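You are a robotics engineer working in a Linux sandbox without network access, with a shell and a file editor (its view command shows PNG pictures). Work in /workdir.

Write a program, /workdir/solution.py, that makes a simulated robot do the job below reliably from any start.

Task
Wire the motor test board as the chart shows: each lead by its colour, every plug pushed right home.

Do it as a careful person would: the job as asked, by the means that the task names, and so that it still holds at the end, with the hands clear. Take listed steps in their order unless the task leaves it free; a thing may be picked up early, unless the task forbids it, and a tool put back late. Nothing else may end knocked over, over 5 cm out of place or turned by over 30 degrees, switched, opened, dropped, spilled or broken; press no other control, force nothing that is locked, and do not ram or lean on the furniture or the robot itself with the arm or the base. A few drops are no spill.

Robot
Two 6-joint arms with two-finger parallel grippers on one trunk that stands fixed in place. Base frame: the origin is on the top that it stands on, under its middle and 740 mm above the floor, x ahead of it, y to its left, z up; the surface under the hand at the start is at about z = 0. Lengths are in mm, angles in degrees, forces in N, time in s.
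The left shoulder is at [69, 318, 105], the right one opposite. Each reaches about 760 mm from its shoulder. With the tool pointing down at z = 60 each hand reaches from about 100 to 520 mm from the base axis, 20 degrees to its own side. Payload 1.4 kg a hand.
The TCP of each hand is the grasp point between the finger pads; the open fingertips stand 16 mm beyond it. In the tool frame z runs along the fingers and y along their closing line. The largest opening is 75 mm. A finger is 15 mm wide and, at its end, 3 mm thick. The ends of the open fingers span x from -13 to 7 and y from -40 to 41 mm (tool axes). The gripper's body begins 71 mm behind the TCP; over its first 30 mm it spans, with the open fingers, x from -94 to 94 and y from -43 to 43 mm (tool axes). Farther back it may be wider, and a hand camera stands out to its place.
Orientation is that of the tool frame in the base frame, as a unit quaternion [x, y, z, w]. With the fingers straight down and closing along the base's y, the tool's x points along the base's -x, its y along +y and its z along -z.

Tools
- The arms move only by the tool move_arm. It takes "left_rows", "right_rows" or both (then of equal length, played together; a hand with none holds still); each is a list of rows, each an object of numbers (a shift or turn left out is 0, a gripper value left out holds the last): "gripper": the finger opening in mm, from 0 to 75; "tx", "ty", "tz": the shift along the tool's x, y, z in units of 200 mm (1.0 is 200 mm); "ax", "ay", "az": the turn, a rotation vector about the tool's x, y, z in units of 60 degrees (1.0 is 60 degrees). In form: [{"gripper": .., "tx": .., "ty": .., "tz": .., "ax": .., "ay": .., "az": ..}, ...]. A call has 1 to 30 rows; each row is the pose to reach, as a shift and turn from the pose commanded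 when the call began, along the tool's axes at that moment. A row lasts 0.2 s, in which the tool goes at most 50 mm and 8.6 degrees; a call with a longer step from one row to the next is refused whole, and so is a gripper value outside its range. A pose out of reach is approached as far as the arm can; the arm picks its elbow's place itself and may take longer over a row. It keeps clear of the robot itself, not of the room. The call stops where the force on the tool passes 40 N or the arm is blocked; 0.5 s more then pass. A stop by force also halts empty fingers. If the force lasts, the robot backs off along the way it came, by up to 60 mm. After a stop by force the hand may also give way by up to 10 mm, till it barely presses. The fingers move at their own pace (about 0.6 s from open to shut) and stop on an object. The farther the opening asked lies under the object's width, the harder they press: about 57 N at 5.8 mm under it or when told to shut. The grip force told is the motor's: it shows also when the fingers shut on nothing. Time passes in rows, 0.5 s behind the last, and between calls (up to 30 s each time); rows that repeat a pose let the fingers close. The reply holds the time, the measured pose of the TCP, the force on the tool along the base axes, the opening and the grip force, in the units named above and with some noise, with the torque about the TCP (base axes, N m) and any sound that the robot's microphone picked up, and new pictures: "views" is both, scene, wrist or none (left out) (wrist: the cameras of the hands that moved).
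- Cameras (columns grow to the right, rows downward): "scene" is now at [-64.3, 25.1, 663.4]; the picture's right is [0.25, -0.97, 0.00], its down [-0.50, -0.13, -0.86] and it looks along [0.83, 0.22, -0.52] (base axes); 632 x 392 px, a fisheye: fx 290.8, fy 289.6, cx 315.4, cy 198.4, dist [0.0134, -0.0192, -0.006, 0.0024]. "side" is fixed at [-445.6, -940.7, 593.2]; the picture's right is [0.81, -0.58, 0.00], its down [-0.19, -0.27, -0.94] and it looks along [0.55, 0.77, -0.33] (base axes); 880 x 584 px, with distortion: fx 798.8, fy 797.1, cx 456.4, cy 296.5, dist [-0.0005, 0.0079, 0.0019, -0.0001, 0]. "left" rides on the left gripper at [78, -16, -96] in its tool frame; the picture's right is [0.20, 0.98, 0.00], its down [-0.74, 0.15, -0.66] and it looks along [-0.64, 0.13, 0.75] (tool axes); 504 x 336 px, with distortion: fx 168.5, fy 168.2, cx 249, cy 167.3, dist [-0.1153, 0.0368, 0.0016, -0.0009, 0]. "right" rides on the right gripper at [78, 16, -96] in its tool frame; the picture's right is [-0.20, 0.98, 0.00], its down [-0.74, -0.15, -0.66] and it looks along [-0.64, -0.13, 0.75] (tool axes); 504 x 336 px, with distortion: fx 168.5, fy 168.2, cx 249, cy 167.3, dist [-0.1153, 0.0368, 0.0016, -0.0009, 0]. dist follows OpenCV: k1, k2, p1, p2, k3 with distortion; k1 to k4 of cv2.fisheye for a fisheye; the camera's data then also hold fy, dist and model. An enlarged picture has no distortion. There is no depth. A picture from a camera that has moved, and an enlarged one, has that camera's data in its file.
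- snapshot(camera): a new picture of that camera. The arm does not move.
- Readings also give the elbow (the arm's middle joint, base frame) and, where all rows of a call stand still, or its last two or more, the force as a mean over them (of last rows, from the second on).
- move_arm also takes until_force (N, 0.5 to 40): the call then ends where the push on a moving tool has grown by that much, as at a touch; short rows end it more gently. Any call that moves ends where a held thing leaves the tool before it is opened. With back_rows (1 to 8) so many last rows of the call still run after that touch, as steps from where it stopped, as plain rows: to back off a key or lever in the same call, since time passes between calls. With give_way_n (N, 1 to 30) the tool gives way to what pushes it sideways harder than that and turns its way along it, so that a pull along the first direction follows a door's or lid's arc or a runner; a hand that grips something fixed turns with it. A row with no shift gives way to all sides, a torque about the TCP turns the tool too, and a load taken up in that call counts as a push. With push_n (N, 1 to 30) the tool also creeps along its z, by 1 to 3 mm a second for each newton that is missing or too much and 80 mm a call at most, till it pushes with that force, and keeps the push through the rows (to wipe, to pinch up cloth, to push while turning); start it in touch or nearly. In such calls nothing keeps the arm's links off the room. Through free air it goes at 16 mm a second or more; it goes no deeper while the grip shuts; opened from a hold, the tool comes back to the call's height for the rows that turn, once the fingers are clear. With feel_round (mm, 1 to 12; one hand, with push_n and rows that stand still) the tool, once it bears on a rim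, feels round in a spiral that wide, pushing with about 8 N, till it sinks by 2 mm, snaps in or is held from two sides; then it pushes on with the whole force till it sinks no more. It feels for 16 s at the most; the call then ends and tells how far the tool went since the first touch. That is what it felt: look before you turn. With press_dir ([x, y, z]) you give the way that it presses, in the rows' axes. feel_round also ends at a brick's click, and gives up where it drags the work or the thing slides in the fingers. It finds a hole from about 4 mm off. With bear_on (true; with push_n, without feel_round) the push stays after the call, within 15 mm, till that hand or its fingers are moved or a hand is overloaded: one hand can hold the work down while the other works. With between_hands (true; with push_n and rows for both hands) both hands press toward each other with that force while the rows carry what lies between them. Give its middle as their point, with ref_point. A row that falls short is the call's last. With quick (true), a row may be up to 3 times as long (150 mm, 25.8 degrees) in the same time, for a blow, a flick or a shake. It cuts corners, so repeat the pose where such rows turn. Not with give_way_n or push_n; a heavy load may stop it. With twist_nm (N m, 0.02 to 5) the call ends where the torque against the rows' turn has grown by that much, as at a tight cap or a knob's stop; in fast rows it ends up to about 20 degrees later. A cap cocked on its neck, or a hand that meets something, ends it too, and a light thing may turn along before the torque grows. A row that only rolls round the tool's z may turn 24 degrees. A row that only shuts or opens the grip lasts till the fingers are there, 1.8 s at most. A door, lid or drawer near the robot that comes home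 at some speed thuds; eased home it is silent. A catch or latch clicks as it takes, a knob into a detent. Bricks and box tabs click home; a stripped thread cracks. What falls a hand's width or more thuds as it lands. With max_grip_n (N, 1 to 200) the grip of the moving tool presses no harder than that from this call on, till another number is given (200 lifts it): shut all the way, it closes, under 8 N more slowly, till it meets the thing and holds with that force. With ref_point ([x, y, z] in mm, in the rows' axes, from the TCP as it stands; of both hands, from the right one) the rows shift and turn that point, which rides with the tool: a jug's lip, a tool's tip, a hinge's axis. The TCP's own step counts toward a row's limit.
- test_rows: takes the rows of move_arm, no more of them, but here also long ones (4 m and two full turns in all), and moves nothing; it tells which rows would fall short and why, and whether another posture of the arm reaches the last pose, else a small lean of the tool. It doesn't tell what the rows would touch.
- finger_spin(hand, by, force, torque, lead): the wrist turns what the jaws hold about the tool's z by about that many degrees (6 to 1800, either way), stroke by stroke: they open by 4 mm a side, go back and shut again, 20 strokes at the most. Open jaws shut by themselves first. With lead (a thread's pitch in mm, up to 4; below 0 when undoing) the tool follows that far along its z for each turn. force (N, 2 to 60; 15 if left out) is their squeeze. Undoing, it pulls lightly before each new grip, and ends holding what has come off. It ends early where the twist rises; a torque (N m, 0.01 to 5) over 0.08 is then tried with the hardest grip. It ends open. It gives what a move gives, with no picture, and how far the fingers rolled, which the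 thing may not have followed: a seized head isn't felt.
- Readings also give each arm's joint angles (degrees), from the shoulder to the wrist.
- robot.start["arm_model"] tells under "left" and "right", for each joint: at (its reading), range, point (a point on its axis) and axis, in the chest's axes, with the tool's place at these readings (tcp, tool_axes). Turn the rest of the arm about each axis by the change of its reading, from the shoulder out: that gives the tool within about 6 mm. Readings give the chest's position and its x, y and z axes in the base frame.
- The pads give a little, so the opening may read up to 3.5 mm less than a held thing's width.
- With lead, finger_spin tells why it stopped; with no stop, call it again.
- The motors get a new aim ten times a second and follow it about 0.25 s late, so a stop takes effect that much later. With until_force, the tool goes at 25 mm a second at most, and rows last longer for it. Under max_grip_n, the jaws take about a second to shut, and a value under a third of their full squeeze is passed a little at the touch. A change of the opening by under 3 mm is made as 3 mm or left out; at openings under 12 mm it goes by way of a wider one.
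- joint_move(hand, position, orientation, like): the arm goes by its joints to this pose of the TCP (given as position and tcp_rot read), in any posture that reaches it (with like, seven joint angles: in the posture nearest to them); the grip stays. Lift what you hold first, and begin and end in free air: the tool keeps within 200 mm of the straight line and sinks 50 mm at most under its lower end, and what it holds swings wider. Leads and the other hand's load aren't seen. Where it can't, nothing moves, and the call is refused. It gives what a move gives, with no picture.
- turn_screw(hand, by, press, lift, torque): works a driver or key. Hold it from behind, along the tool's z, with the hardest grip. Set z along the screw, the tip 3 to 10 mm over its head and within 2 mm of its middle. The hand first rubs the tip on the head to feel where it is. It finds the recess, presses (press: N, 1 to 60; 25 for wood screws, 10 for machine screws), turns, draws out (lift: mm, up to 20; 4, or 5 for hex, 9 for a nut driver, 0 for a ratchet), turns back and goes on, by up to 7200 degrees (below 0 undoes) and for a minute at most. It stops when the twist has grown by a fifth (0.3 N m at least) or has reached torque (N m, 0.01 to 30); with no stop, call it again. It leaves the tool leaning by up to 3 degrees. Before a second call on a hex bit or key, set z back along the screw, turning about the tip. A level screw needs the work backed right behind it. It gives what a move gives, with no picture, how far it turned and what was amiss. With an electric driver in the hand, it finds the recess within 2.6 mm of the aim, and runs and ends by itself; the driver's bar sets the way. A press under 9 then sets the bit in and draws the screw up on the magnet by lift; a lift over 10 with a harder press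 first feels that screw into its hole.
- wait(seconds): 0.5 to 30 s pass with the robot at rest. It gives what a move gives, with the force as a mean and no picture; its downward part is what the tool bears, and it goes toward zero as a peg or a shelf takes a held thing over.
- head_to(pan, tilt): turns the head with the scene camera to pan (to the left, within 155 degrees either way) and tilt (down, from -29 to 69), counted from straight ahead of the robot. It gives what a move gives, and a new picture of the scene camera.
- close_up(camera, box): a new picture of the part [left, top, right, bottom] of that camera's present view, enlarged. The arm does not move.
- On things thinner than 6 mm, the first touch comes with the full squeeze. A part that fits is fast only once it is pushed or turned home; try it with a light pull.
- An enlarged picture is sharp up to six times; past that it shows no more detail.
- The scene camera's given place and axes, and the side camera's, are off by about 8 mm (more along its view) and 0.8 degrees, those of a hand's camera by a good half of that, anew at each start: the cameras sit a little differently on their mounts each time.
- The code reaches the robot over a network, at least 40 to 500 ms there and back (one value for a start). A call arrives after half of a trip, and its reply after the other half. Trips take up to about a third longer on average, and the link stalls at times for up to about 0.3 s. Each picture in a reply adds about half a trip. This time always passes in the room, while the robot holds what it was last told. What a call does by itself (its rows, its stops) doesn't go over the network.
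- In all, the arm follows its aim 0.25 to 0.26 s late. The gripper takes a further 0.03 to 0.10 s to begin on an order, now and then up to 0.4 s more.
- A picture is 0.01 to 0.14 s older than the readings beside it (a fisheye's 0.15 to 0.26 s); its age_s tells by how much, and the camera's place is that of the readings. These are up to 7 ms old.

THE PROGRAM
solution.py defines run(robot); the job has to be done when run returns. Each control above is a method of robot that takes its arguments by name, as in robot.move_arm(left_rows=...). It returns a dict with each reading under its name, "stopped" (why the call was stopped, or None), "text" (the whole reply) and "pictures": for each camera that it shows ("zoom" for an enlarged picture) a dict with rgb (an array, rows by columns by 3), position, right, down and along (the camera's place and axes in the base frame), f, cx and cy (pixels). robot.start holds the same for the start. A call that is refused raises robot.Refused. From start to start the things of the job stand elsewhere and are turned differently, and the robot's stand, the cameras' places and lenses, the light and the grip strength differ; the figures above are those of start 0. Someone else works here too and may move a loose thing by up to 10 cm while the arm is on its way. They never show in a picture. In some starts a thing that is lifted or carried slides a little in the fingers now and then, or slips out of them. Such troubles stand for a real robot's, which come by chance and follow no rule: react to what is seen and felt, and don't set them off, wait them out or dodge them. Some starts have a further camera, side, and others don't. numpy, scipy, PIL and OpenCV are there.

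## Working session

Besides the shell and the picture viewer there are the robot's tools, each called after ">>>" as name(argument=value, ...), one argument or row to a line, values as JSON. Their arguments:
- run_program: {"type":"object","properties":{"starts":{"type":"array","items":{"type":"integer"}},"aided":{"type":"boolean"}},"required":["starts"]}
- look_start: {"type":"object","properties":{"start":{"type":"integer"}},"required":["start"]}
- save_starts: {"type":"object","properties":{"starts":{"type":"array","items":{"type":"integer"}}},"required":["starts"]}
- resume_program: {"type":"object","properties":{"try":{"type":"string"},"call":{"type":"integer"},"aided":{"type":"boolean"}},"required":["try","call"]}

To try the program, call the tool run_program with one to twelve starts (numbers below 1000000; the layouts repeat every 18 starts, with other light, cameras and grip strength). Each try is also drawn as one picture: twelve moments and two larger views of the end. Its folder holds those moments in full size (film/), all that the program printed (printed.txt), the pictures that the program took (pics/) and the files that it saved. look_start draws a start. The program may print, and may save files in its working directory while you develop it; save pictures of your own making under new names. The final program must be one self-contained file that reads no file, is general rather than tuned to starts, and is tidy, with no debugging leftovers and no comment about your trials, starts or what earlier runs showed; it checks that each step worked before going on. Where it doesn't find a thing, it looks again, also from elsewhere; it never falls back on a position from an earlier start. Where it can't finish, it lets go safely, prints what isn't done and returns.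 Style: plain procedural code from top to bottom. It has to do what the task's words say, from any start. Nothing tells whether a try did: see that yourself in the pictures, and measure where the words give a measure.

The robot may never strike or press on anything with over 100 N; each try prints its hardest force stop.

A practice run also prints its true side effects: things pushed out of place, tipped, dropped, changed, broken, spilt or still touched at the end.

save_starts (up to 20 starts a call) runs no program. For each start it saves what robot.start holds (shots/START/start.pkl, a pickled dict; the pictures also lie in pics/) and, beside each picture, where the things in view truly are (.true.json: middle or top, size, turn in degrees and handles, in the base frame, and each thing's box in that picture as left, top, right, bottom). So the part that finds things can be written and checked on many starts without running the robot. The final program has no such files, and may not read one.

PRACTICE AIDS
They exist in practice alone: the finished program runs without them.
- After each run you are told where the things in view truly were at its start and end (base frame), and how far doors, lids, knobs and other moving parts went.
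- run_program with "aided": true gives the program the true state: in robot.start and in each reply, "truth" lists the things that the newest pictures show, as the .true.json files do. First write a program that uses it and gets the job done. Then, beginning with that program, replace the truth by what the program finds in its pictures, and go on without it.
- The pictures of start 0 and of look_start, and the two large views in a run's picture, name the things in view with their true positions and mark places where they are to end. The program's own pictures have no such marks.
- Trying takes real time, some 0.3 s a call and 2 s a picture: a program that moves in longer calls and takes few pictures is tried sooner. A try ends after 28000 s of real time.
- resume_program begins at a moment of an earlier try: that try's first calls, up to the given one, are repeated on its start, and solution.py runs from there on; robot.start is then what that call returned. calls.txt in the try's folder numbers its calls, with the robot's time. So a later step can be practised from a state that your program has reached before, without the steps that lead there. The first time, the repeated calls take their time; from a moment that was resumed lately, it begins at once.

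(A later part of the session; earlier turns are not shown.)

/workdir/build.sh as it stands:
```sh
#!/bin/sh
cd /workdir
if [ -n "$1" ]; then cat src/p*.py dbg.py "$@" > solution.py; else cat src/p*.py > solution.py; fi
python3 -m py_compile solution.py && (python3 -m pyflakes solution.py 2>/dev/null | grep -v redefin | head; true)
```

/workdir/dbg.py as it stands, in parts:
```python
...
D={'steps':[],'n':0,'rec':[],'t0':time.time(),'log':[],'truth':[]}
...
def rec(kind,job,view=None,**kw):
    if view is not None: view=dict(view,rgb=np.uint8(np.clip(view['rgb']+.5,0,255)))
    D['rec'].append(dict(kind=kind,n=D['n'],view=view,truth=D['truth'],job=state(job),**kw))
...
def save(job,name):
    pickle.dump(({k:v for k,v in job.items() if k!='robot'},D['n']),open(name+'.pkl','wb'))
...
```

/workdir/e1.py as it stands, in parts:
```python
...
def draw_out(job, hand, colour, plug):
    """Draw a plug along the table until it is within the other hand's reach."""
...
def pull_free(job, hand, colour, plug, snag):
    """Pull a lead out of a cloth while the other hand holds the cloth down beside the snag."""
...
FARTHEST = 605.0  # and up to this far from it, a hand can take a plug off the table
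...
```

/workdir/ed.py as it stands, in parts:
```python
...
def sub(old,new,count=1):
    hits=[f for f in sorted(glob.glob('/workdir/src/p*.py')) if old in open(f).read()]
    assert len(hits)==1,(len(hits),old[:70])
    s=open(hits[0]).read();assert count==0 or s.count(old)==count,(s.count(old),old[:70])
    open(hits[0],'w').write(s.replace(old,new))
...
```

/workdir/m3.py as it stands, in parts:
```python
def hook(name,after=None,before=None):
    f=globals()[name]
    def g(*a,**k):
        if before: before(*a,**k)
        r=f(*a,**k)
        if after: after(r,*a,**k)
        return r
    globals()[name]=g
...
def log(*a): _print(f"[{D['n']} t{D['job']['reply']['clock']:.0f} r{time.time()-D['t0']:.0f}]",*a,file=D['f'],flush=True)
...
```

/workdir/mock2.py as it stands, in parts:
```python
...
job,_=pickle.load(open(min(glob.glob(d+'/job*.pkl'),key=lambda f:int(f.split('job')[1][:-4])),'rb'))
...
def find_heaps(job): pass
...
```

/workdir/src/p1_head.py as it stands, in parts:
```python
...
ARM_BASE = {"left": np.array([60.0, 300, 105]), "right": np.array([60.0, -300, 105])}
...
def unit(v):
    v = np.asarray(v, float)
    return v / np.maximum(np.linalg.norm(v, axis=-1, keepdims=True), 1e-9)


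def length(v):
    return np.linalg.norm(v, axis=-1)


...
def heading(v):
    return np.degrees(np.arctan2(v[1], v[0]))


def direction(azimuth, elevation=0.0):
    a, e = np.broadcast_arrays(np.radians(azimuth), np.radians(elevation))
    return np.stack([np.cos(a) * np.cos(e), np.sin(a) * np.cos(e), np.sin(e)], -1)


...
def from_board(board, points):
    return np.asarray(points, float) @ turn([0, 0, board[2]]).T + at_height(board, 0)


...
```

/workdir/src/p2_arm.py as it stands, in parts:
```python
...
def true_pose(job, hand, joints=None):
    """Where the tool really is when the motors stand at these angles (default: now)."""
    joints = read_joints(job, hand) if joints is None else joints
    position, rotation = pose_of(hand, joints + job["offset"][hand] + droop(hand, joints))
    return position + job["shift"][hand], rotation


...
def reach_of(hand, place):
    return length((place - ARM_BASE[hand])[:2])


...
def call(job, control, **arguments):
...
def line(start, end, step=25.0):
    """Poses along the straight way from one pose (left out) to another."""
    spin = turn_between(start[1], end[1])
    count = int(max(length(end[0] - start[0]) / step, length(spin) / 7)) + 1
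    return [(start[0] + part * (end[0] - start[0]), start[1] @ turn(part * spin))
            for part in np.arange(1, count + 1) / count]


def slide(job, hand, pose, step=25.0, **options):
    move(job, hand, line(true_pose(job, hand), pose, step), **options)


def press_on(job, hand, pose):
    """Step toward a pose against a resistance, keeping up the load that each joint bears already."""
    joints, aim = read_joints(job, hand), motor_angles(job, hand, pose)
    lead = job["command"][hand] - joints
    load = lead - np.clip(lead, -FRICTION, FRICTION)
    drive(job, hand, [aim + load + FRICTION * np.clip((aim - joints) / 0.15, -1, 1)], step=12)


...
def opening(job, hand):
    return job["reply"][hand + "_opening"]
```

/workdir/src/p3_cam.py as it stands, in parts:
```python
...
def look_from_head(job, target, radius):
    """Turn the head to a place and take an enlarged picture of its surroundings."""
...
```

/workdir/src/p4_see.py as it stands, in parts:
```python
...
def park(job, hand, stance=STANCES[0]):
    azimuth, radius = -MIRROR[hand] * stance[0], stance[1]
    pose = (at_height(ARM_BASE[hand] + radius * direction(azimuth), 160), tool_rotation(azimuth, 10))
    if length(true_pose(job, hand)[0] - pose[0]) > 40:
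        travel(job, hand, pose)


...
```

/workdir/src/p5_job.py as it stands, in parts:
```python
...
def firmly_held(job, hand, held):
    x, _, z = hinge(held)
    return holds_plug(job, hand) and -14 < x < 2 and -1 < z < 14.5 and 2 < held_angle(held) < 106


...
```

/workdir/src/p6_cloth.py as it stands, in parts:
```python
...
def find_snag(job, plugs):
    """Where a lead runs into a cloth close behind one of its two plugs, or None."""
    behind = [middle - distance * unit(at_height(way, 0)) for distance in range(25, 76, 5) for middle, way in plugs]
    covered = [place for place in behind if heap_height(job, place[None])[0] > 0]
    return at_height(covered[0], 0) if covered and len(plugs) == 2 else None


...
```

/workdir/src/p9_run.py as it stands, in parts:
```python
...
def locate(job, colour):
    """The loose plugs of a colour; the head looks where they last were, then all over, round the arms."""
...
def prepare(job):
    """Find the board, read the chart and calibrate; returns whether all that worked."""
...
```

```bash
cd /workdir && cat src/p6_cloth.py src/p9_run.py; cat m3.py m7.py m8.py; cat ed.py
```

```text
# ---------------------------------------------------------------- a lead caught in a cloth

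def find_snag(job, plugs):
    """Where a lead runs into a cloth close behind one of its two plugs, or None."""
    behind = [middle - distance * unit(at_height(way, 0)) for distance in range(25, 76, 5) for middle, way in plugs]
    covered = [place for place in behind if heap_height(job, place[None])[0] > 0]
    return at_height(covered[0], 0) if covered and len(plugs) == 2 else None


def draw_out(job, hand, colour, plug):
    """Draw a plug along the table until it is within the other hand's reach."""
    pick(job, hand, colour, plug, 14)
    position, rotation = true_pose(job, hand)
    inward = heading(ARM_BASE[other_hand(hand)] - position)
    way = direction(inward + np.clip(wrap(heading(plug[1]) - inward), -22, 22))
    for _ in range(24):
        if reach_of(other_hand(hand), position) > FARTHEST:
            position = position + 10 * way
    move(job, hand, line(true_pose(job, hand), (position, rotation)) + [(position - 10 * UP, rotation)], step=12)
    let_go(job, hand)
    job["last seen"][colour] = [position]


def pull_free(job, hand, colour, plug, snag):
    """Pull a lead out of a cloth while the other hand holds the cloth down beside the snag."""
    holder, tip = other_hand(hand), np.array([1.0, 0, 16])
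    outward = unit(at_height(plug[1], 0))
    beside = unit(np.cross(UP, outward) * (np.cross(UP, outward) @ (snag - plug[0])))
    spot = snag - 35 * outward + 25 * beside
    rotation = tool_rotation(heading(spot - ARM_BASE[holder]), 14)
    pick(job, hand, colour, plug, 14)
    travel(job, holder, (spot + 60 * UP - rotation @ tip, rotation), grip=12)
    try:
        come_down(job, holder, tip, spot, 3, 4)
        drive(job, holder, [pushing(holder, read_joints(job, holder), tip, -20 * UP)], step=8)
        position, rotation = true_pose(job, hand)
        goal = snag + 285 * direction(heading(ARM_BASE[hand] - snag), 30)
        for pose in line((position, rotation), (goal, rotation), 20):
            press_on(job, hand, pose)
    finally:
        relax(job, hand)
        relax(job, holder)
        slide(job, holder, backed_off(true_pose(job, holder), 70), 15)
        park(job, holder)

# ---------------------------------------------------------------- the job

def empty_sockets(job, colour):
    """The sockets that a lead has yet to go into, the outer one first."""
    return sorted(set(job["wiring"][colour]) - set(job["seated"]), key=lambda name: -length(SOCKETS[name]))


def filled_sockets(job, colour):
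    return [name for name in job["wiring"][colour] if name in job["seated"]]


def look_for(job, colour, place, size):
    """The loose plugs of a colour that the head sees round a place, each with how clear it is."""
    place = at_height(place, 0)
    tethers = [socket_place(job["board"], name) for name in filled_sockets(job, colour)]
    found = [(plug, quality) for plug, quality in find_plugs(job, look_from_head(job, place, size), colour, place, size + 30)
             if all(length(plug[0] - other) > 12 for other in job["mistaken"])
             and all(length(plug[0] - tether) < 280 for tether in tethers)]
    if size <= 150:
        return found
    closer = []
    for (middle, _), _ in found[:3]:
        if all(quality < 0.7 for _, quality in closer):
            closer += look_for(job, colour, middle, 150)
    return closer


def locate(job, colour):
    """The loose plugs of a colour; the head looks where they last were, then all over, round the arms."""
    x, y, _ = job["board"]
    tethers = [socket_place(job["board"], name) for name in filled_sockets(job, colour)]
    wide = tethers or [(450, y + 440), (220, y + 450), (480, y - 420), (x, y), (200, y - 420)]
    looks = [(place, 150, stance) for place in job["last seen"].get(colour, []) for stance in STANCES]
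    looks += [(place, 330, stance) for stance in STANCES[:3 - len(tethers)] for place in wide]
    found, done = [], []
    for place, size, stance in looks:
        if any(place is other for other in done):
            continue
        hand = "left" if place[1] > 0 else "right"
        park(job, other_hand(hand))
        park(job, hand, stance)
        found += look_for(job, colour, place, size)
        if size <= 150 and in_sight(job, {"place": job["eye"]}, ball(at_height(place, 0), 50)).all():
            done.append(place)
        enough = 0.5 if size <= 150 and colour in HUES else 0 if place is wide[-1] else 0.7
        if any(quality > enough for _, quality in found):
            found.sort(key=lambda fit: -fit[1])
            job["last seen"][colour] = [found[0][0][0]]
            return [plug for plug, quality in found[:2 - len(tethers)] if quality > 0.65 * found[0][1]]
    job["mistaken"].clear()
    return []


def take_plug(job, colour, stuck):
    """Get a plug of a lead into a hand: a loose one or, to lay the lead afresh, the one that is plugged in."""
    hands, filled = takers(job, empty_sockets(job, colour)[0]), filled_sockets(job, colour)
    choices = [(plan_grasp(job, hand, plug)[0], hand, plug)
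               for plug in ([] if filled and stuck else locate(job, colour)) for hand in HANDS]
    choices = [choice for choice in choices if choice[0] < (400 if filled else np.inf)]
    if choices:
        _, hand, plug = min(choices, key=lambda choice: choice[0] + 200 * (choice[1] not in hands))
    elif filled and takers(job, filled[0]):
        hand = takers(job, filled[0])[0]
    else:
        raise Trouble("no loose plug is in sight and within reach")
    park(job, other_hand(hand))
    job["busy"] = hand
    return hand, pick(job, hand, colour, plug) if choices else pull_out(job, hand, filled[0])


def next_plug(job, colour, stuck):
    """Put a plug into the first of its lead's empty sockets, or else move it to where that can be done."""
    hand, held = take_plug(job, colour, stuck)
    sockets = empty_sockets(job, colour)
    hands = takers(job, sockets[0]) or [hand]
    if not (hand in hands and firmly_held(job, hand, held) and find_wall(job, hand, held, job["wiring"][colour])):
        put_down(job, hand, held, colour, hand if hand in hands else hands[0])
        return
    if len(sockets) == 2:
        lay_other_plug(job, hand, colour, sockets)
    held, view = stand_up(job, hand, held, colour)
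    plug_in(job, hand, held, colour, view, sockets[0])
    job["seated"][sockets[0]] = colour
    job["tries"] = 0
    let_go(job, hand)


def free_hand(job, colour):
    """After a mishap, put down whatever the busy hand holds and draw it off."""
    hand = job["busy"]
    job["last seen"][colour] = [true_pose(job, hand)[0], *job["last seen"].get(colour, [])[:1]]
    with contextlib.suppress(Trouble):
        if holds_lead(job, hand):
            set_grip(job, hand, 0)
            put_down(job, hand, job["held"], colour, hand)
            return
    with contextlib.suppress(Trouble):
        let_go(job, hand)


def wire(job, colour):
    """Plug in both ends of a lead, trying again after each mishap."""
    job["tries"] = 0
    for _ in range(14):
        try:
            if not empty_sockets(job, colour):
                return
            inspect(job)
            job["tries"] += 1
            next_plug(job, colour, job["tries"] % 5 == 0)
        except Trouble as trouble:
            print(f"{colour} lead: {trouble}")
            free_hand(job, colour)


def new_job(robot):
    job = {"robot": robot, "reply": robot.start, "whole": robot.start["pictures"], "sounds": [],
           "seated": {}, "last seen": {}, "trails": {}, "mistaken": [], "failed grasps": [],
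           "busy": "left", "held": usual_hold(), "tether": None,
           "wiring": {}, "chart": None, "walls": [], "heaps": np.zeros((200, 400))}
    job["eye"] = as_view(job["whole"]["scene"])["place"]
    job["command"] = {hand: read_joints(job, hand) for hand in HANDS}
    job["camera"] = {hand: in_frame(as_view(job["whole"][hand]), read_pose(job, hand)) for hand in HANDS}
    return job


def prepare(job):
    """Find the board, read the chart and calibrate; returns whether all that worked."""
    cameras = ("scene",) + HANDS
    job.update(offset=dict.fromkeys(HANDS, np.zeros(6)), shift=dict.fromkeys(HANDS, np.zeros(3)),
               mount=dict.fromkeys(cameras, np.zeros(6)), balance={camera: np.ones(3) for camera in cameras})
    try:
        find_board(job)
        for hand in HANDS:
            park(job, hand)
            anchor(job, hand)
        survey(job)
        calibrate(job)
        survey(job)
        remember_board(job)
    except Trouble as trouble:
        print(f"Getting ready: {trouble}")
        return False
    return True


def lead_order(job):
    """Far sockets before near ones, and inner before outer."""
    first = {colour: SOCKETS[names[0]] for colour, names in job["wiring"].items()}
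    return sorted(first, key=lambda colour: (-first[colour][0], abs(first[colour][1])))


def run(robot):
    job = new_job(robot)
    if not any(prepare(job) for _ in range(3)):
        print("Not done: no lead is plugged in.")
        return
    for _ in range(3):
        for colour in lead_order(job):
            wire(job, colour)
        with contextlib.suppress(Trouble):
            inspect(job)
        missing = [f"{colour} into {name}" for colour in job["wiring"] for name in empty_sockets(job, colour)]
        if not missing:
            print("The board is wired as the chart shows.")
            return
    print("Not done: " + ", ".join(missing) + ".")
def hook(name,after=None,before=None):
    f=globals()[name]
    def g(*a,**k):
        if before: before(*a,**k)
        r=f(*a,**k)
        if after: after(r,*a,**k)
        return r
    globals()[name]=g
def B(job,p): return to_board(job['board'],p).round().astype(int)
def f1(x): return round(float(x),1)
_print=print
def log(*a): _print(f"[{D['n']} t{D['job']['reply']['clock']:.0f} r{time.time()-D['t0']:.0f}]",*a,file=D['f'],flush=True)
class Enough(BaseException): pass
def print(*a):
    log('!!',*a);D['troubles']=D.get('troubles',0)+1
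    if 'Traceback' in str(a) or 'File' in str(a): _print(*a)
def tr(job): return [(B(job,t['centre']).tolist(),t.get('tilt')) for t in true_plugs(D['c'])]
def begin(job,c,s):
    D.update(c=c);call(job,'wait',seconds=.5);save(job,f"job{D['n']}");log('==',c,empty_sockets(job,c),'stuck'*s)
    if D.get('troubles',0)>=TROUBLES or time.time()-D['t0']>SECONDS: raise Enough
hook('solve_calibration',lambda r,job,s,t:log('cal',round(r,2),job['board'],list(t),[len(v) for v in s.values()]))
hook('next_plug',before=begin)
hook('track_board',lambda r,job:(D['b'] is job['board'] or log('  board moved',job['board']-D['b']),rec('board',job,r[0])),lambda job:D.update(b=job['board']))
hook('pull_out',lambda r,job,h,n:log(' pulled',h,n,*D['steps']),lambda *a:D.update(steps=[]))
hook('set_grip',lambda r,job,h,o,force=200:o==0 and force==200 and traceback.extract_stack()[-3].name in('pick','pull_out') and log('  shut',opening(job,h),tool_point(true_pose(job,h),PAD)-D['aim']))
hook('free_hand',before=lambda job,c:log('  free',opening(job,job['busy']),*D.get('steps',[])))
hook('find_plugs',lambda r,job,v,c,near,rad:(rec('hand' if rad<100 else 'head',job,v,near=near,radius=rad,colour=c),log('  see',rad,[(B(job,p[0]).tolist(),round(heading(p[1])),round(float(q),2)) for p,q in r[:3]])))
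hook('pick',lambda r,job,h,c,p,*a:log(' picked',h,hinge(r),round(held_angle(r)),opening(job,h)))
hook('put_down',lambda r,job,*a:log(' put down',B(job,job['last seen'][D['c']][0])))
hook('lay_other_plug',lambda r,job,*a:log(' laid',B(job,job['last seen'][D['c']][0])))
hook('look_at_held',lambda r,job,h,held:rec('held',job,r,hand=h,colour=D['c'],held=held))
hook('fit_held',lambda r,v,c,held,*a:log('  held',hinge(r[0]),f1(held_angle(r[0])),'exp',f1(held_angle(held)),round(float(r[1]),2),opening(D['job'],D['job']['busy']),tr(D['job'])))
def step(r,job,h,p):
    held,w=D['sw'];q=tool_point(true_pose(job,h),hinge(held))-w[0];D['steps'].append(f"{q@w[1]-PIN_RADIUS:.0f},{q[2]:.0f},{(job['command'][h]-read_joints(job,h))[3]:.1f},{opening(job,h)}")
hook('press_on',lambda *a:'swing' in [f.name for f in traceback.extract_stack()] and step(*a))
hook('swing',lambda r,job,h,held,w:log('  swung at',B(job,w[0]),round(heading(w[1])),*D['steps']),lambda job,h,held,w:D.update(sw=(held,w),steps=[]))
hook('socket_near',lambda r,v,g:D.update(sq=r[1]))
hook('touch_and_look',lambda r,job,h,held,c,v,s,az,side:log('  touch az',round(az),'hinge',hinge(r[0]),'socket off',(r[1]-s)[:2],round(D['sq'],2)))
hook('come_down',lambda r,job,h,p,t,tol,b:D.update(aim=t) or tol<1 and log('  down',tool_point(true_pose(job,h),p)-t))
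hook('pushing',lambda r,h,j,p,f:D['steps'].append(f"{TOP-tool_point(true_pose(D['job'],h),p)[2]:.1f}/{D['job']['reply'][h+'_ft_force'][2]:.0f}"))
hook('anchor',before=lambda job,h:log('  anchor',h,job['command'][h]-read_joints(job,h)))
hook('plan_grasp',lambda r,job,h,p,like=None:like and r[1] and log('  plan',h,round(r[0]),r[2],read_joints(job,h).round()))
hook('push_home',lambda r,job,h,held,az,s:log('  push',r,tool_point(true_pose(job,h),pin_end(held))-s,job['sounds'],*D['steps']),lambda *a:D.update(steps=[]))
def main(job):
    D['job']=job;D['f']=open('log.txt','w')
    try:
        if not job['wiring']: prepare(job)
        if 'looks' not in job: job['chart']=(job['board'],job['chart'][0]);[park(job,h) for h in HANDS];remember_board(job)
        for c in ORDER or lead_order(job): wire(job,c)
    except Enough: pass
    if holds_lead(job,job['busy']): let_go(job,job['busy'])
    inspect(job)
    rec('end',job,look_from_head(job,from_board(job['board'],[20,0,40]),230))
    _print(len(job['seated']),'seated',D.get('troubles',0),'troubles',round(time.time()-D['t0']),'s')
ORDER=None;TROUBLES=4;SECONDS=1200
TROUBLES=12;SECONDS=3600
def main(job):
    D['job']=job;D['f']=open('log.txt','w');D['c']=c='green'
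    if not job['wiring']: prepare(job)
    call(job,'wait',seconds=.5);save(job,f"job{D['n']}")
    spot=from_board(job['board'],[60,-390,0])
    def pic(*a): rec('end',job,look_from_head(job,spot,190))
    pic()
    plugs=locate(job,c);snag=find_snag(job,plugs);log('snag',snag,[length(p[0]-snag)//1 for p in plugs]);job['busy']='right'
    draw_out(job,'right',c,max(plugs,key=lambda p:length(p[0]-snag)));park(job,'right');pic();find_heaps(job)
    call(job,'wait',seconds=.5);save(job,f"job{D['n']}")
    plugs=locate(job,c);snag=find_snag(job,plugs);log('snag',snag);job['busy']='left';D['k']=0
    def st(r,job,h,p):
        w=unit(p[0]-snag)
        log('  pull',length(p[0]-snag)//1,length(true_pose(job,h)[0]-snag)//1,np.array(job['reply']['left_ft_force'])@w//1,np.array(job['reply']['right_ft_force'])//1,opening(job,h));D['k']+=1
        if D['k'] in(1,5,8): pic()
    hook('press_on',st)
    pull_free(job,'left',c,max(plugs,key=lambda p:length(p[0]-snag)),snag);pic()
    let_go(job,'left')
import glob
def sub(old,new,count=1):
    hits=[f for f in sorted(glob.glob('/workdir/src/p*.py')) if old in open(f).read()]
    assert len(hits)==1,(len(hits),old[:70])
    s=open(hits[0]).read();assert count==0 or s.count(old)==count,(s.count(old),old[:70])
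    open(hits[0],'w').write(s.replace(old,new))
def put(code,after=None):
    """replace (or add after another) top-level functions"""
    import re
    for part in re.split(r'\n\n\n(?=def )',code.strip('\n')):
        name=re.match(r'def (\w+)',part).group(1)
        def find(n):
            for f in sorted(glob.glob('/workdir/src/p*.py')):
                s=open(f).read();m=re.search(r'^def '+n+r'\(.*?(?=\n\n\n\S|\n*\Z)',s,re.S|re.M)
                if m: return f,s,m
        hit=find(name)
        if hit: f,s,m=hit;s=s[:m.start()]+part+s[m.end():]
        else: f,s,m=find(after);s=s[:m.end()]+'\n\n\n'+part+s[m.end():]
        open(f,'w').write(s);after=name
def drop(name):
    import re
    for f in sorted(glob.glob('/workdir/src/p*.py')):
        s=open(f).read();open(f,'w').write(re.sub(r'^def '+name+r'\(.*?(\n\n\n(?=\S)|\n*\Z)','',s,flags=re.S|re.M))
```

```bash
cd /workdir && cat dbg.py; cat sm.py lg.py show.py; ls runs/037_start17; cat runs/037_start17/log.txt
```

```text
# ======== development only
import pickle,time,traceback,glob,os
np.set_printoptions(precision=1,suppress=True,linewidth=200)
D={'steps':[],'n':0,'rec':[],'t0':time.time(),'log':[],'truth':[]}
_call=call
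def call(job,control,**kw):
    t=time.time();D['n']+=1
    r=_call(job,control,**kw)
    if r.get('truth') and r.get('pictures'): D['truth']=r['truth']
    odd=[l for l in r['text'].split('\n') if l and not l.startswith(('left','right','chest','head','clock','Picture','picture','truth'))]
    D['log'].append((D['n'],control,round(time.time()-t,1),r.get('clock'),odd))
    odd=[o[:170] for o in odd if not o.startswith('stops so far')]
    if odd and control not in('close_up','head_to','snapshot'): log('   >>',odd,[f.name for f in traceback.extract_stack()[-7:-1] if f.name not in('g','drive','move')] if odd!=['heard: snap'] else '')
    return r
def state(job): return pickle.loads(pickle.dumps({k:v for k,v in job.items() if k not in('looks','robot','whole','heaps','reply','camera')}|{'reply':{k:v for k,v in job['reply'].items() if k!='pictures'}}))
def rec(kind,job,view=None,**kw):
    if view is not None: view=dict(view,rgb=np.uint8(np.clip(view['rgb']+.5,0,255)))
    D['rec'].append(dict(kind=kind,n=D['n'],view=view,truth=D['truth'],job=state(job),**kw))
def true_plugs(colour,near=None):
    T=[t for t in D['truth'] if t['name']==colour+' plug']
    if near is not None: T.sort(key=lambda t:length(np.array(t['centre'])-near))
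    return T
def say(job,*a): print(f"[{D['n']} t{job['reply']['clock']:.0f} r{time.time()-D['t0']:.0f}]",*a)
def save(job,name):
    pickle.dump(({k:v for k,v in job.items() if k!='robot'},D['n']),open(name+'.pkl','wb'))
def restore(robot):
    for f in sorted(glob.glob('/workdir/runs/*/job*.pkl'))[::-1]:
        job,n=pickle.load(open(f,'rb'))
        if all(np.allclose(job['reply'][h+k],robot.start[h+k],atol=a) for h in HANDS for k,a in(('_position',.35),('_joint angles',.11))) and abs(job['reply']['clock']-robot.start['clock'])<1.5:
            job={**new_job_keys(),**job,'robot':robot};D['n']=n;return job
def run(robot):
    job=new_job(robot) if robot.start['clock']<0.5 else restore(robot)
    try: main(job)
    except Exception: print(traceback.format_exc()[-300:])
    finally:
        pickle.dump((D['rec'],{k:job[k] for k in('heaps','camera')}),open('rec.pkl','wb'));pickle.dump(D['log'],open('log.pkl','wb'))
def new_job_keys():
    class R: start=pickle.load(open('/workdir/shots/0/start.pkl','rb'))
    return new_job(R)
# compact summary of runs: python3 sm.py 026
import sys,glob,re
for d in sorted(glob.glob('/workdir/runs/'+sys.argv[1]+'*')):
    out=[];cur=''
    for l in open(d+'/log.txt'):
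        m=re.match(r'\[(\d+) t\d+ r\d+\] (.*)',l)
        if not m: continue
        n,t=m.groups();t=t.strip()
        if t.startswith('cal'): cur+=t[:9]
        elif t.startswith('=='): out.append(cur);cur=f"{n} {t.split()[1][:3]}>{t.split(chr(39))[1][:6]}:"
        elif t.startswith('picked'): cur+=' '+t.split()[1][0]+t.split()[-2]
        elif t.startswith('put'): cur+=' put'
        elif t.startswith('pulled'): cur+=' PULL'
        elif t.startswith('board moved'): cur+=' BOARD'+t[11:]
        elif t.startswith('swung'): cur+=' sw'
        elif t.startswith('held'): a=re.search(r'\] (\S+) exp',t).group(1);cur+=f' {float(a):.0f}'
        elif t.startswith('touch'): cur=cur[:cur.rfind(' ')]+' T'
        elif t.startswith('down'): cur+='d'
        elif t.startswith('push'): cur+=f" OK{-float(re.search(r'(\S+?) *\]',t).group(1)):.1f}" if 'True' in t else 'p'
        elif t.startswith('!!'): cur+=f' !!{n} '+t.split(':',1)[-1].replace('the ','')[:70]
        elif t.startswith('>>') and "['heard: snap']" not in t: cur+=f' >>{n} '+re.sub(r'; the commanded.*?one|\(the readings.*?\)','',t[3:])[:150]
        elif t.startswith('anchor') and int(n)>10: cur+=' anchor'
    print('##',d.split('/')[-1]);print(' | '.join(out+[cur]))
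# python3 lg.py RUN a b : log lines of calls a..b
import sys,re
for l in open(f'/workdir/runs/{sys.argv[1]}/log.txt'):
    m=re.match(r'\[(\d+) t\d+ r\d+\] *(.*)',l)
    if m and int(sys.argv[2])<=int(m.group(1))<=int(sys.argv[3]) and not m.group(2).endswith(('0 []',"snap'] ")): print(m.group(1),re.sub(' +',' ',m.group(2))[:int(sys.argv[4]) if len(sys.argv)>4 else 170])
# python3 show.py RUN:n,n,... ... : recorded views at/before these calls
from off import *
ims=[]
for a in sys.argv[1:]:
    run,ns=a.split(':');R=[r for r in recs(run) if r['dir']==run]
    for n in ns.split(','):
        kind={'h':'hand','e':'head','d':'held','b':'board','z':'end'}[n[0]];r=[r for r in R if r['kind']==kind and r['n']<=int(n[1:])][-1];v=r['view'];job=r['job']
        im=bgr(v);g=min(2.2,110/np.median(im));im=np.uint8(np.clip(im*max(g,1),0,255));txt=''
        if kind in('hand','head'):
            for p,q in find_plugs(job,v,r['colour'],r['near'],r['radius']): draw_plug(im,v,p);txt+=f' {q:.2f}'
            cv2.drawMarker(im,tuple(np.int32(to_pixel(v,r['near']))),(0,255,255),0,10)
        if kind=='held':
            f,c=fit_held([v],r['colour'],r['held'],3,8);draw_plug(im,v,f);txt=f' {held_angle(f):.0f} {c:.2f}'
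        im=cv2.resize(im,None,fx=(k:=int(os.environ.get('H',280))/im.shape[0]),fy=k,interpolation=cv2.INTER_AREA);cv2.putText(im,f"{run[9:]}/{r['n']}{txt}",(3,16),0,.55,(0,255,255),2);ims.append(im)
rows=[[]]
for im in ims:
    if sum(i.shape[1] for i in rows[-1])+im.shape[1]>1700: rows.append([])
    rows[-1].append(im)
rows=[np.hstack(r) for r in rows];W=max(r.shape[1] for r in rows)
cv2.imwrite('v/a.png',np.vstack([np.pad(r,((0,0),(0,W-r.shape[1]),(0,0))) for r in rows]))
calls.txt
film
film.png
job104.pkl
job74.pkl
log.pkl
log.txt
pics
printed.txt
rec.pkl
solution.py
[3 t6 r5]   anchor left [ 0.   0.1 -0.4 -0.   0.2  0.2]
[5 t11 r7]   anchor right [-0.3 -0.4  0.4 -0.3  0.2  0.6]
[22 t38 r25]   anchor left [-0.9 -0.3  0.4  0.8 -1.1 -0.8]
[65 t112 r69] cal 0.53 [312.7 235.1  -4.5] ['left', 'right'] [1, 6, 6]
[78 t130 r85]   see 360 []
[80 t132 r87]   see 360 []
[82 t135 r90]   see 360 [([95, -386, 6], 87, 0.79), ([136, -386, 6], 83, 0.78)]
[84 t137 r92]   see 180 [([95, -386, 6], 89, 1.03), ([136, -385, 6], 85, 1.03)]
[84 t137 r92] snag [ 375.9 -212.     0. ] [np.float64(55.0), np.float64(67.0)]
[87 t144 r95]   see 55 [([92, -393, 6], 84, 1.07), ([134, -392, 6], 87, 0.99)]
[87 t144 r96]   plan right 14 28 [  9.  16. 102.  54.  81. 104.]
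[91 t151 r99]   shut 10.5 [-0.8 -0.1 -1.8]
[92 t152 r101]  picked right [-1.1  0.   8.5] 79 10.5
[106 t172 r117]   see 180 [([95, -386, 6], 90, 1.04), ([131, -387, 6], 87, 1.03)]
[106 t172 r117] snag [ 376.7 -211.9    0. ]
[110 t183 r122]   see 55 [([88, -394, 6], 84, 0.82), ([126, -396, 6], 90, 0.76)]
[110 t183 r122]   plan left 242 28 [ 46.  53.  46.  51.  62. -39.]
[116 t192 r126]   shut 10.5 [-2.6  1.4  1.2]
[117 t193 r127]  picked left [-12.    0.   22.8] 127 10.5
[122 t204 r143]   pull 81.0 80.0 2.0 [ 2. -1. 14.] 10.5
[125 t207 r152]   pull 93.0 93.0 -10.0 [ 1. -1. 16.] 10.5
[126 t209 r155]   pull 108.0 107.0 -8.0 [ 1.  0. 16.] 10.5
[127 t210 r158]   pull 123.0 123.0 -7.0 [ 0.  0. 16.] 10.5
[128 t211 r161]   pull 140.0 140.0 -10.0 [ 1.  0. 15.] 10.5
[131 t214 r170]   pull 157.0 157.0 -8.0 [ 1. -1. 15.] 10.5
[132 t216 r173]   pull 175.0 175.0 -8.0 [ 0.  0. 14.] 10.5
[133 t217 r176]   pull 193.0 193.0 -6.0 [ 0. -1. 15.] 10.5
[136 t220 r186]   pull 211.0 212.0 0.0 [-1. -1. 16.] 10.5
[137 t221 r190]   pull 229.0 228.0 -9.0 [ 2.  0. 16.] 10.5
[138 t223 r193]   pull 247.0 247.0 -6.0 [ 1. -1. 16.] 10.5
[139 t224 r197]   pull 266.0 265.0 -5.0 [ 1. -1. 16.] 10.5
[140 t225 r200]   pull 285.0 283.0 -1.0 [ 1. -1. 16.] 10.5
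[148 t238 r217]    >> ['heard: thud'] ['run', 'main', 'let_go', 'set_grip']
```

```bash
cd /workdir && H=420 OMP_NUM_THREADS=1 python3 show.py 037_start17:z80,z123,z135,z999 037_start10:z80,z123,z135,z999; cat runs/037_start10/log.txt | cut -c1-150
```

```text
[3 t6 r5]   anchor left [ 0.2  0.3 -0.2 -0.3 -0.6  0.2]
[5 t11 r7]   anchor right [-0.1  0.  -0.1 -0.3 -0.1  0.4]
[28 t50 r30]   anchor left [ 1.  -0.   1.   0.5  1.2  1.3]
[64 t118 r70] cal 0.57 [319.1 170.7  -5.1] ['left', 'right'] [1, 5, 6]
[77 t136 r87]   see 360 []
[79 t139 r89]   see 360 []
[81 t142 r92]   see 360 [([147, -472, 6], 87, 0.76), ([194, -481, 6], 71, 0.72)]
[83 t144 r94]   see 180 [([146, -472, 6], 87, 0.98), ([194, -482, 6], 74, 0.95)]
[83 t144 r94] snag [ 421.2 -347.4    0. ] [np.float64(35.0), np.float64(52.0)]
[86 t151 r97]   see 55 [([197, -480, 6], 76, 1.08), ([148, -471, 7], 82, 0.94)]
[86 t151 r98]   plan right 0 28 [-23.  30.  88.  63.  65.  84.]
[90 t158 r101]   shut 10.2 [-0.8 -0.4 -1.8]
[91 t159 r102]  picked right [-0.3  0.   8.7] 66 10.2
[105 t184 r127]   see 180 [([148, -345, 7], 113, 0.98), ([123, -458, 6], 115, 0.95)]
[105 t184 r127] snag [ 414.3 -323.1    0. ]
[109 t195 r132]   see 55 [([152, -349, 6], 110, 0.8)]
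[109 t195 r133]   plan left 249 28 [ 47.  47.  62.  32.  77. -15.]
[114 t203 r137]   shut 10.2 [-0.6 -0.3  2. ]
[115 t204 r138]  picked left [-8.6  0.  23.6] 134 10.2
[120 t215 r152]   pull 160.0 161.0 -11.0 [ 1. -1. 18.] 10.2
[123 t218 r161]   pull 169.0 169.0 -7.0 [ 1. -1. 17.] 10.2
[124 t220 r163]   pull 180.0 177.0 -7.0 [ 1. -2. 19.] 10.2
[125 t221 r166]   pull 192.0 193.0 -8.0 [ 1. -2. 18.] 10.2
[126 t222 r169]   pull 206.0 208.0 -9.0 [ 1. -2. 18.] 10.2
[129 t226 r178]   pull 220.0 220.0 -5.0 [ 1. -2. 18.] 10.2
[130 t227 r181]   pull 235.0 235.0 -10.0 [ 0. -1. 18.] 10.2
[131 t228 r185]   pull 251.0 251.0 -6.0 [ 1. -1. 18.] 10.2
[134 t232 r194]   pull 268.0 267.0 -9.0 [ 1. -2. 18.] 10.2
[135 t233 r197]   pull 285.0 284.0 -4.0 [ 2. -2. 19.] 10.2
[143 t245 r215]    >> ['heard: thud'] ['run', 'main', 'let_go', 'set_grip']
```

View /workdir/v/a.png

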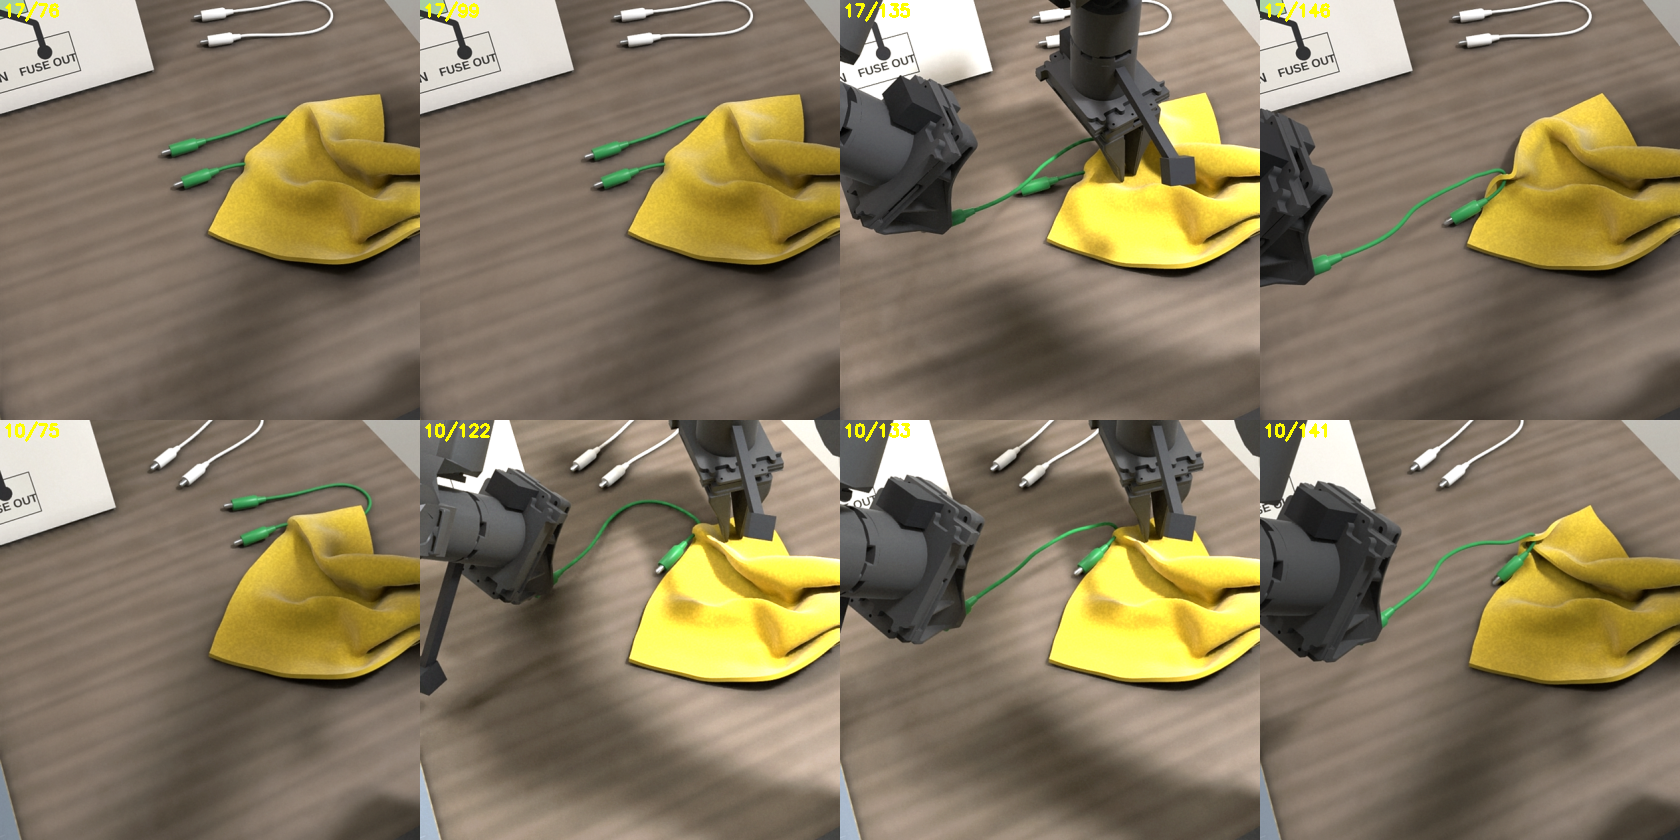

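```bash
cd /workdir && python3 - <<'E'
from ed import *
sub('''        goal = snag + 285 * direction(heading(ARM_BASE[hand] - snag), 30)
        for pose in line((position, rotation), (goal, rotation), 20):
            press_on(job, hand, pose)
''','''        way = direction(heading(ARM_BASE[hand] - snag), 25)
        slide(job, hand, (snag + 260 * way, rotation), 20)
        for distance in range(280, 401, 15):
            slide(job, hand, (snag + distance * way, rotation), 20)
''')
sub("-14 < x < 2 and -1 < z < 14.5","-12 < x < 4 and -1 < z < 14.5")
E
cat > m8.py <<'E'
def main(job):
    D['job']=job;D['f']=open('log.txt','w');D['c']=c='green'
    if not job['wiring']: prepare(job)
    call(job,'wait',seconds=.5);save(job,f"job{D['n']}")
    spot=from_board(job['board'],[60,-390,0])
    def pic(*a): rec('end',job,look_from_head(job,spot,190))
    plugs=locate(job,c);snag=find_snag(job,plugs);log('snag',snag,[length(p[0]-snag)//1 for p in plugs]);job['busy']='right'
    far=max(plugs,key=lambda p:length(p[0]-snag))
    if reach_of('left',far[0])>FARTHEST+10:
        draw_out(job,'right',c,far);park(job,'right');pic();find_heaps(job)
        call(job,'wait',seconds=.5);save(job,f"job{D['n']}")
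        plugs=locate(job,c);snag=find_snag(job,plugs);log('snag',snag)
    job['busy']='left';D['k']=0
    def st(r,job,h,p,*a):
        if h!='left' or a!=(20,): return
        w=unit(p[0]-snag)
        log('  pull',length(p[0]-snag)//1,length(true_pose(job,h)[0]-snag)//1,np.array(job['reply']['left_ft_force'])@w//1,np.array(job['reply']['right_ft_force'])//1,opening(job,h));D['k']+=1
        if D['k'] in(3,6,10): pic()
    hook('slide',lambda r,job,h,p,*a,**k:st(r,job,h,p,*a))
    try: pull_free(job,'left',c,max(plugs,key=lambda p:length(p[0]-snag)),snag)
    finally: pic()
E
./build.sh m3.py m8.py && OMP_NUM_THREADS=1 timeout 300 python3 mock2.py 036_start8 | tail -5; tail -5 /tmp/mock/log.txt
```

```text
mock ok 73 []
[65 t167 r1]   pull 400.0 404.0 -1.0 [1. 0. 0.] 10.5
[68 t167 r1]    >> ['heard: snap'] 
[69 t168 r1]    >> ['heard: snap'] 
[70 t170 r1]    >> ['heard: snap'] 
[71 t173 r1]    >> ['heard: snap'] 
```

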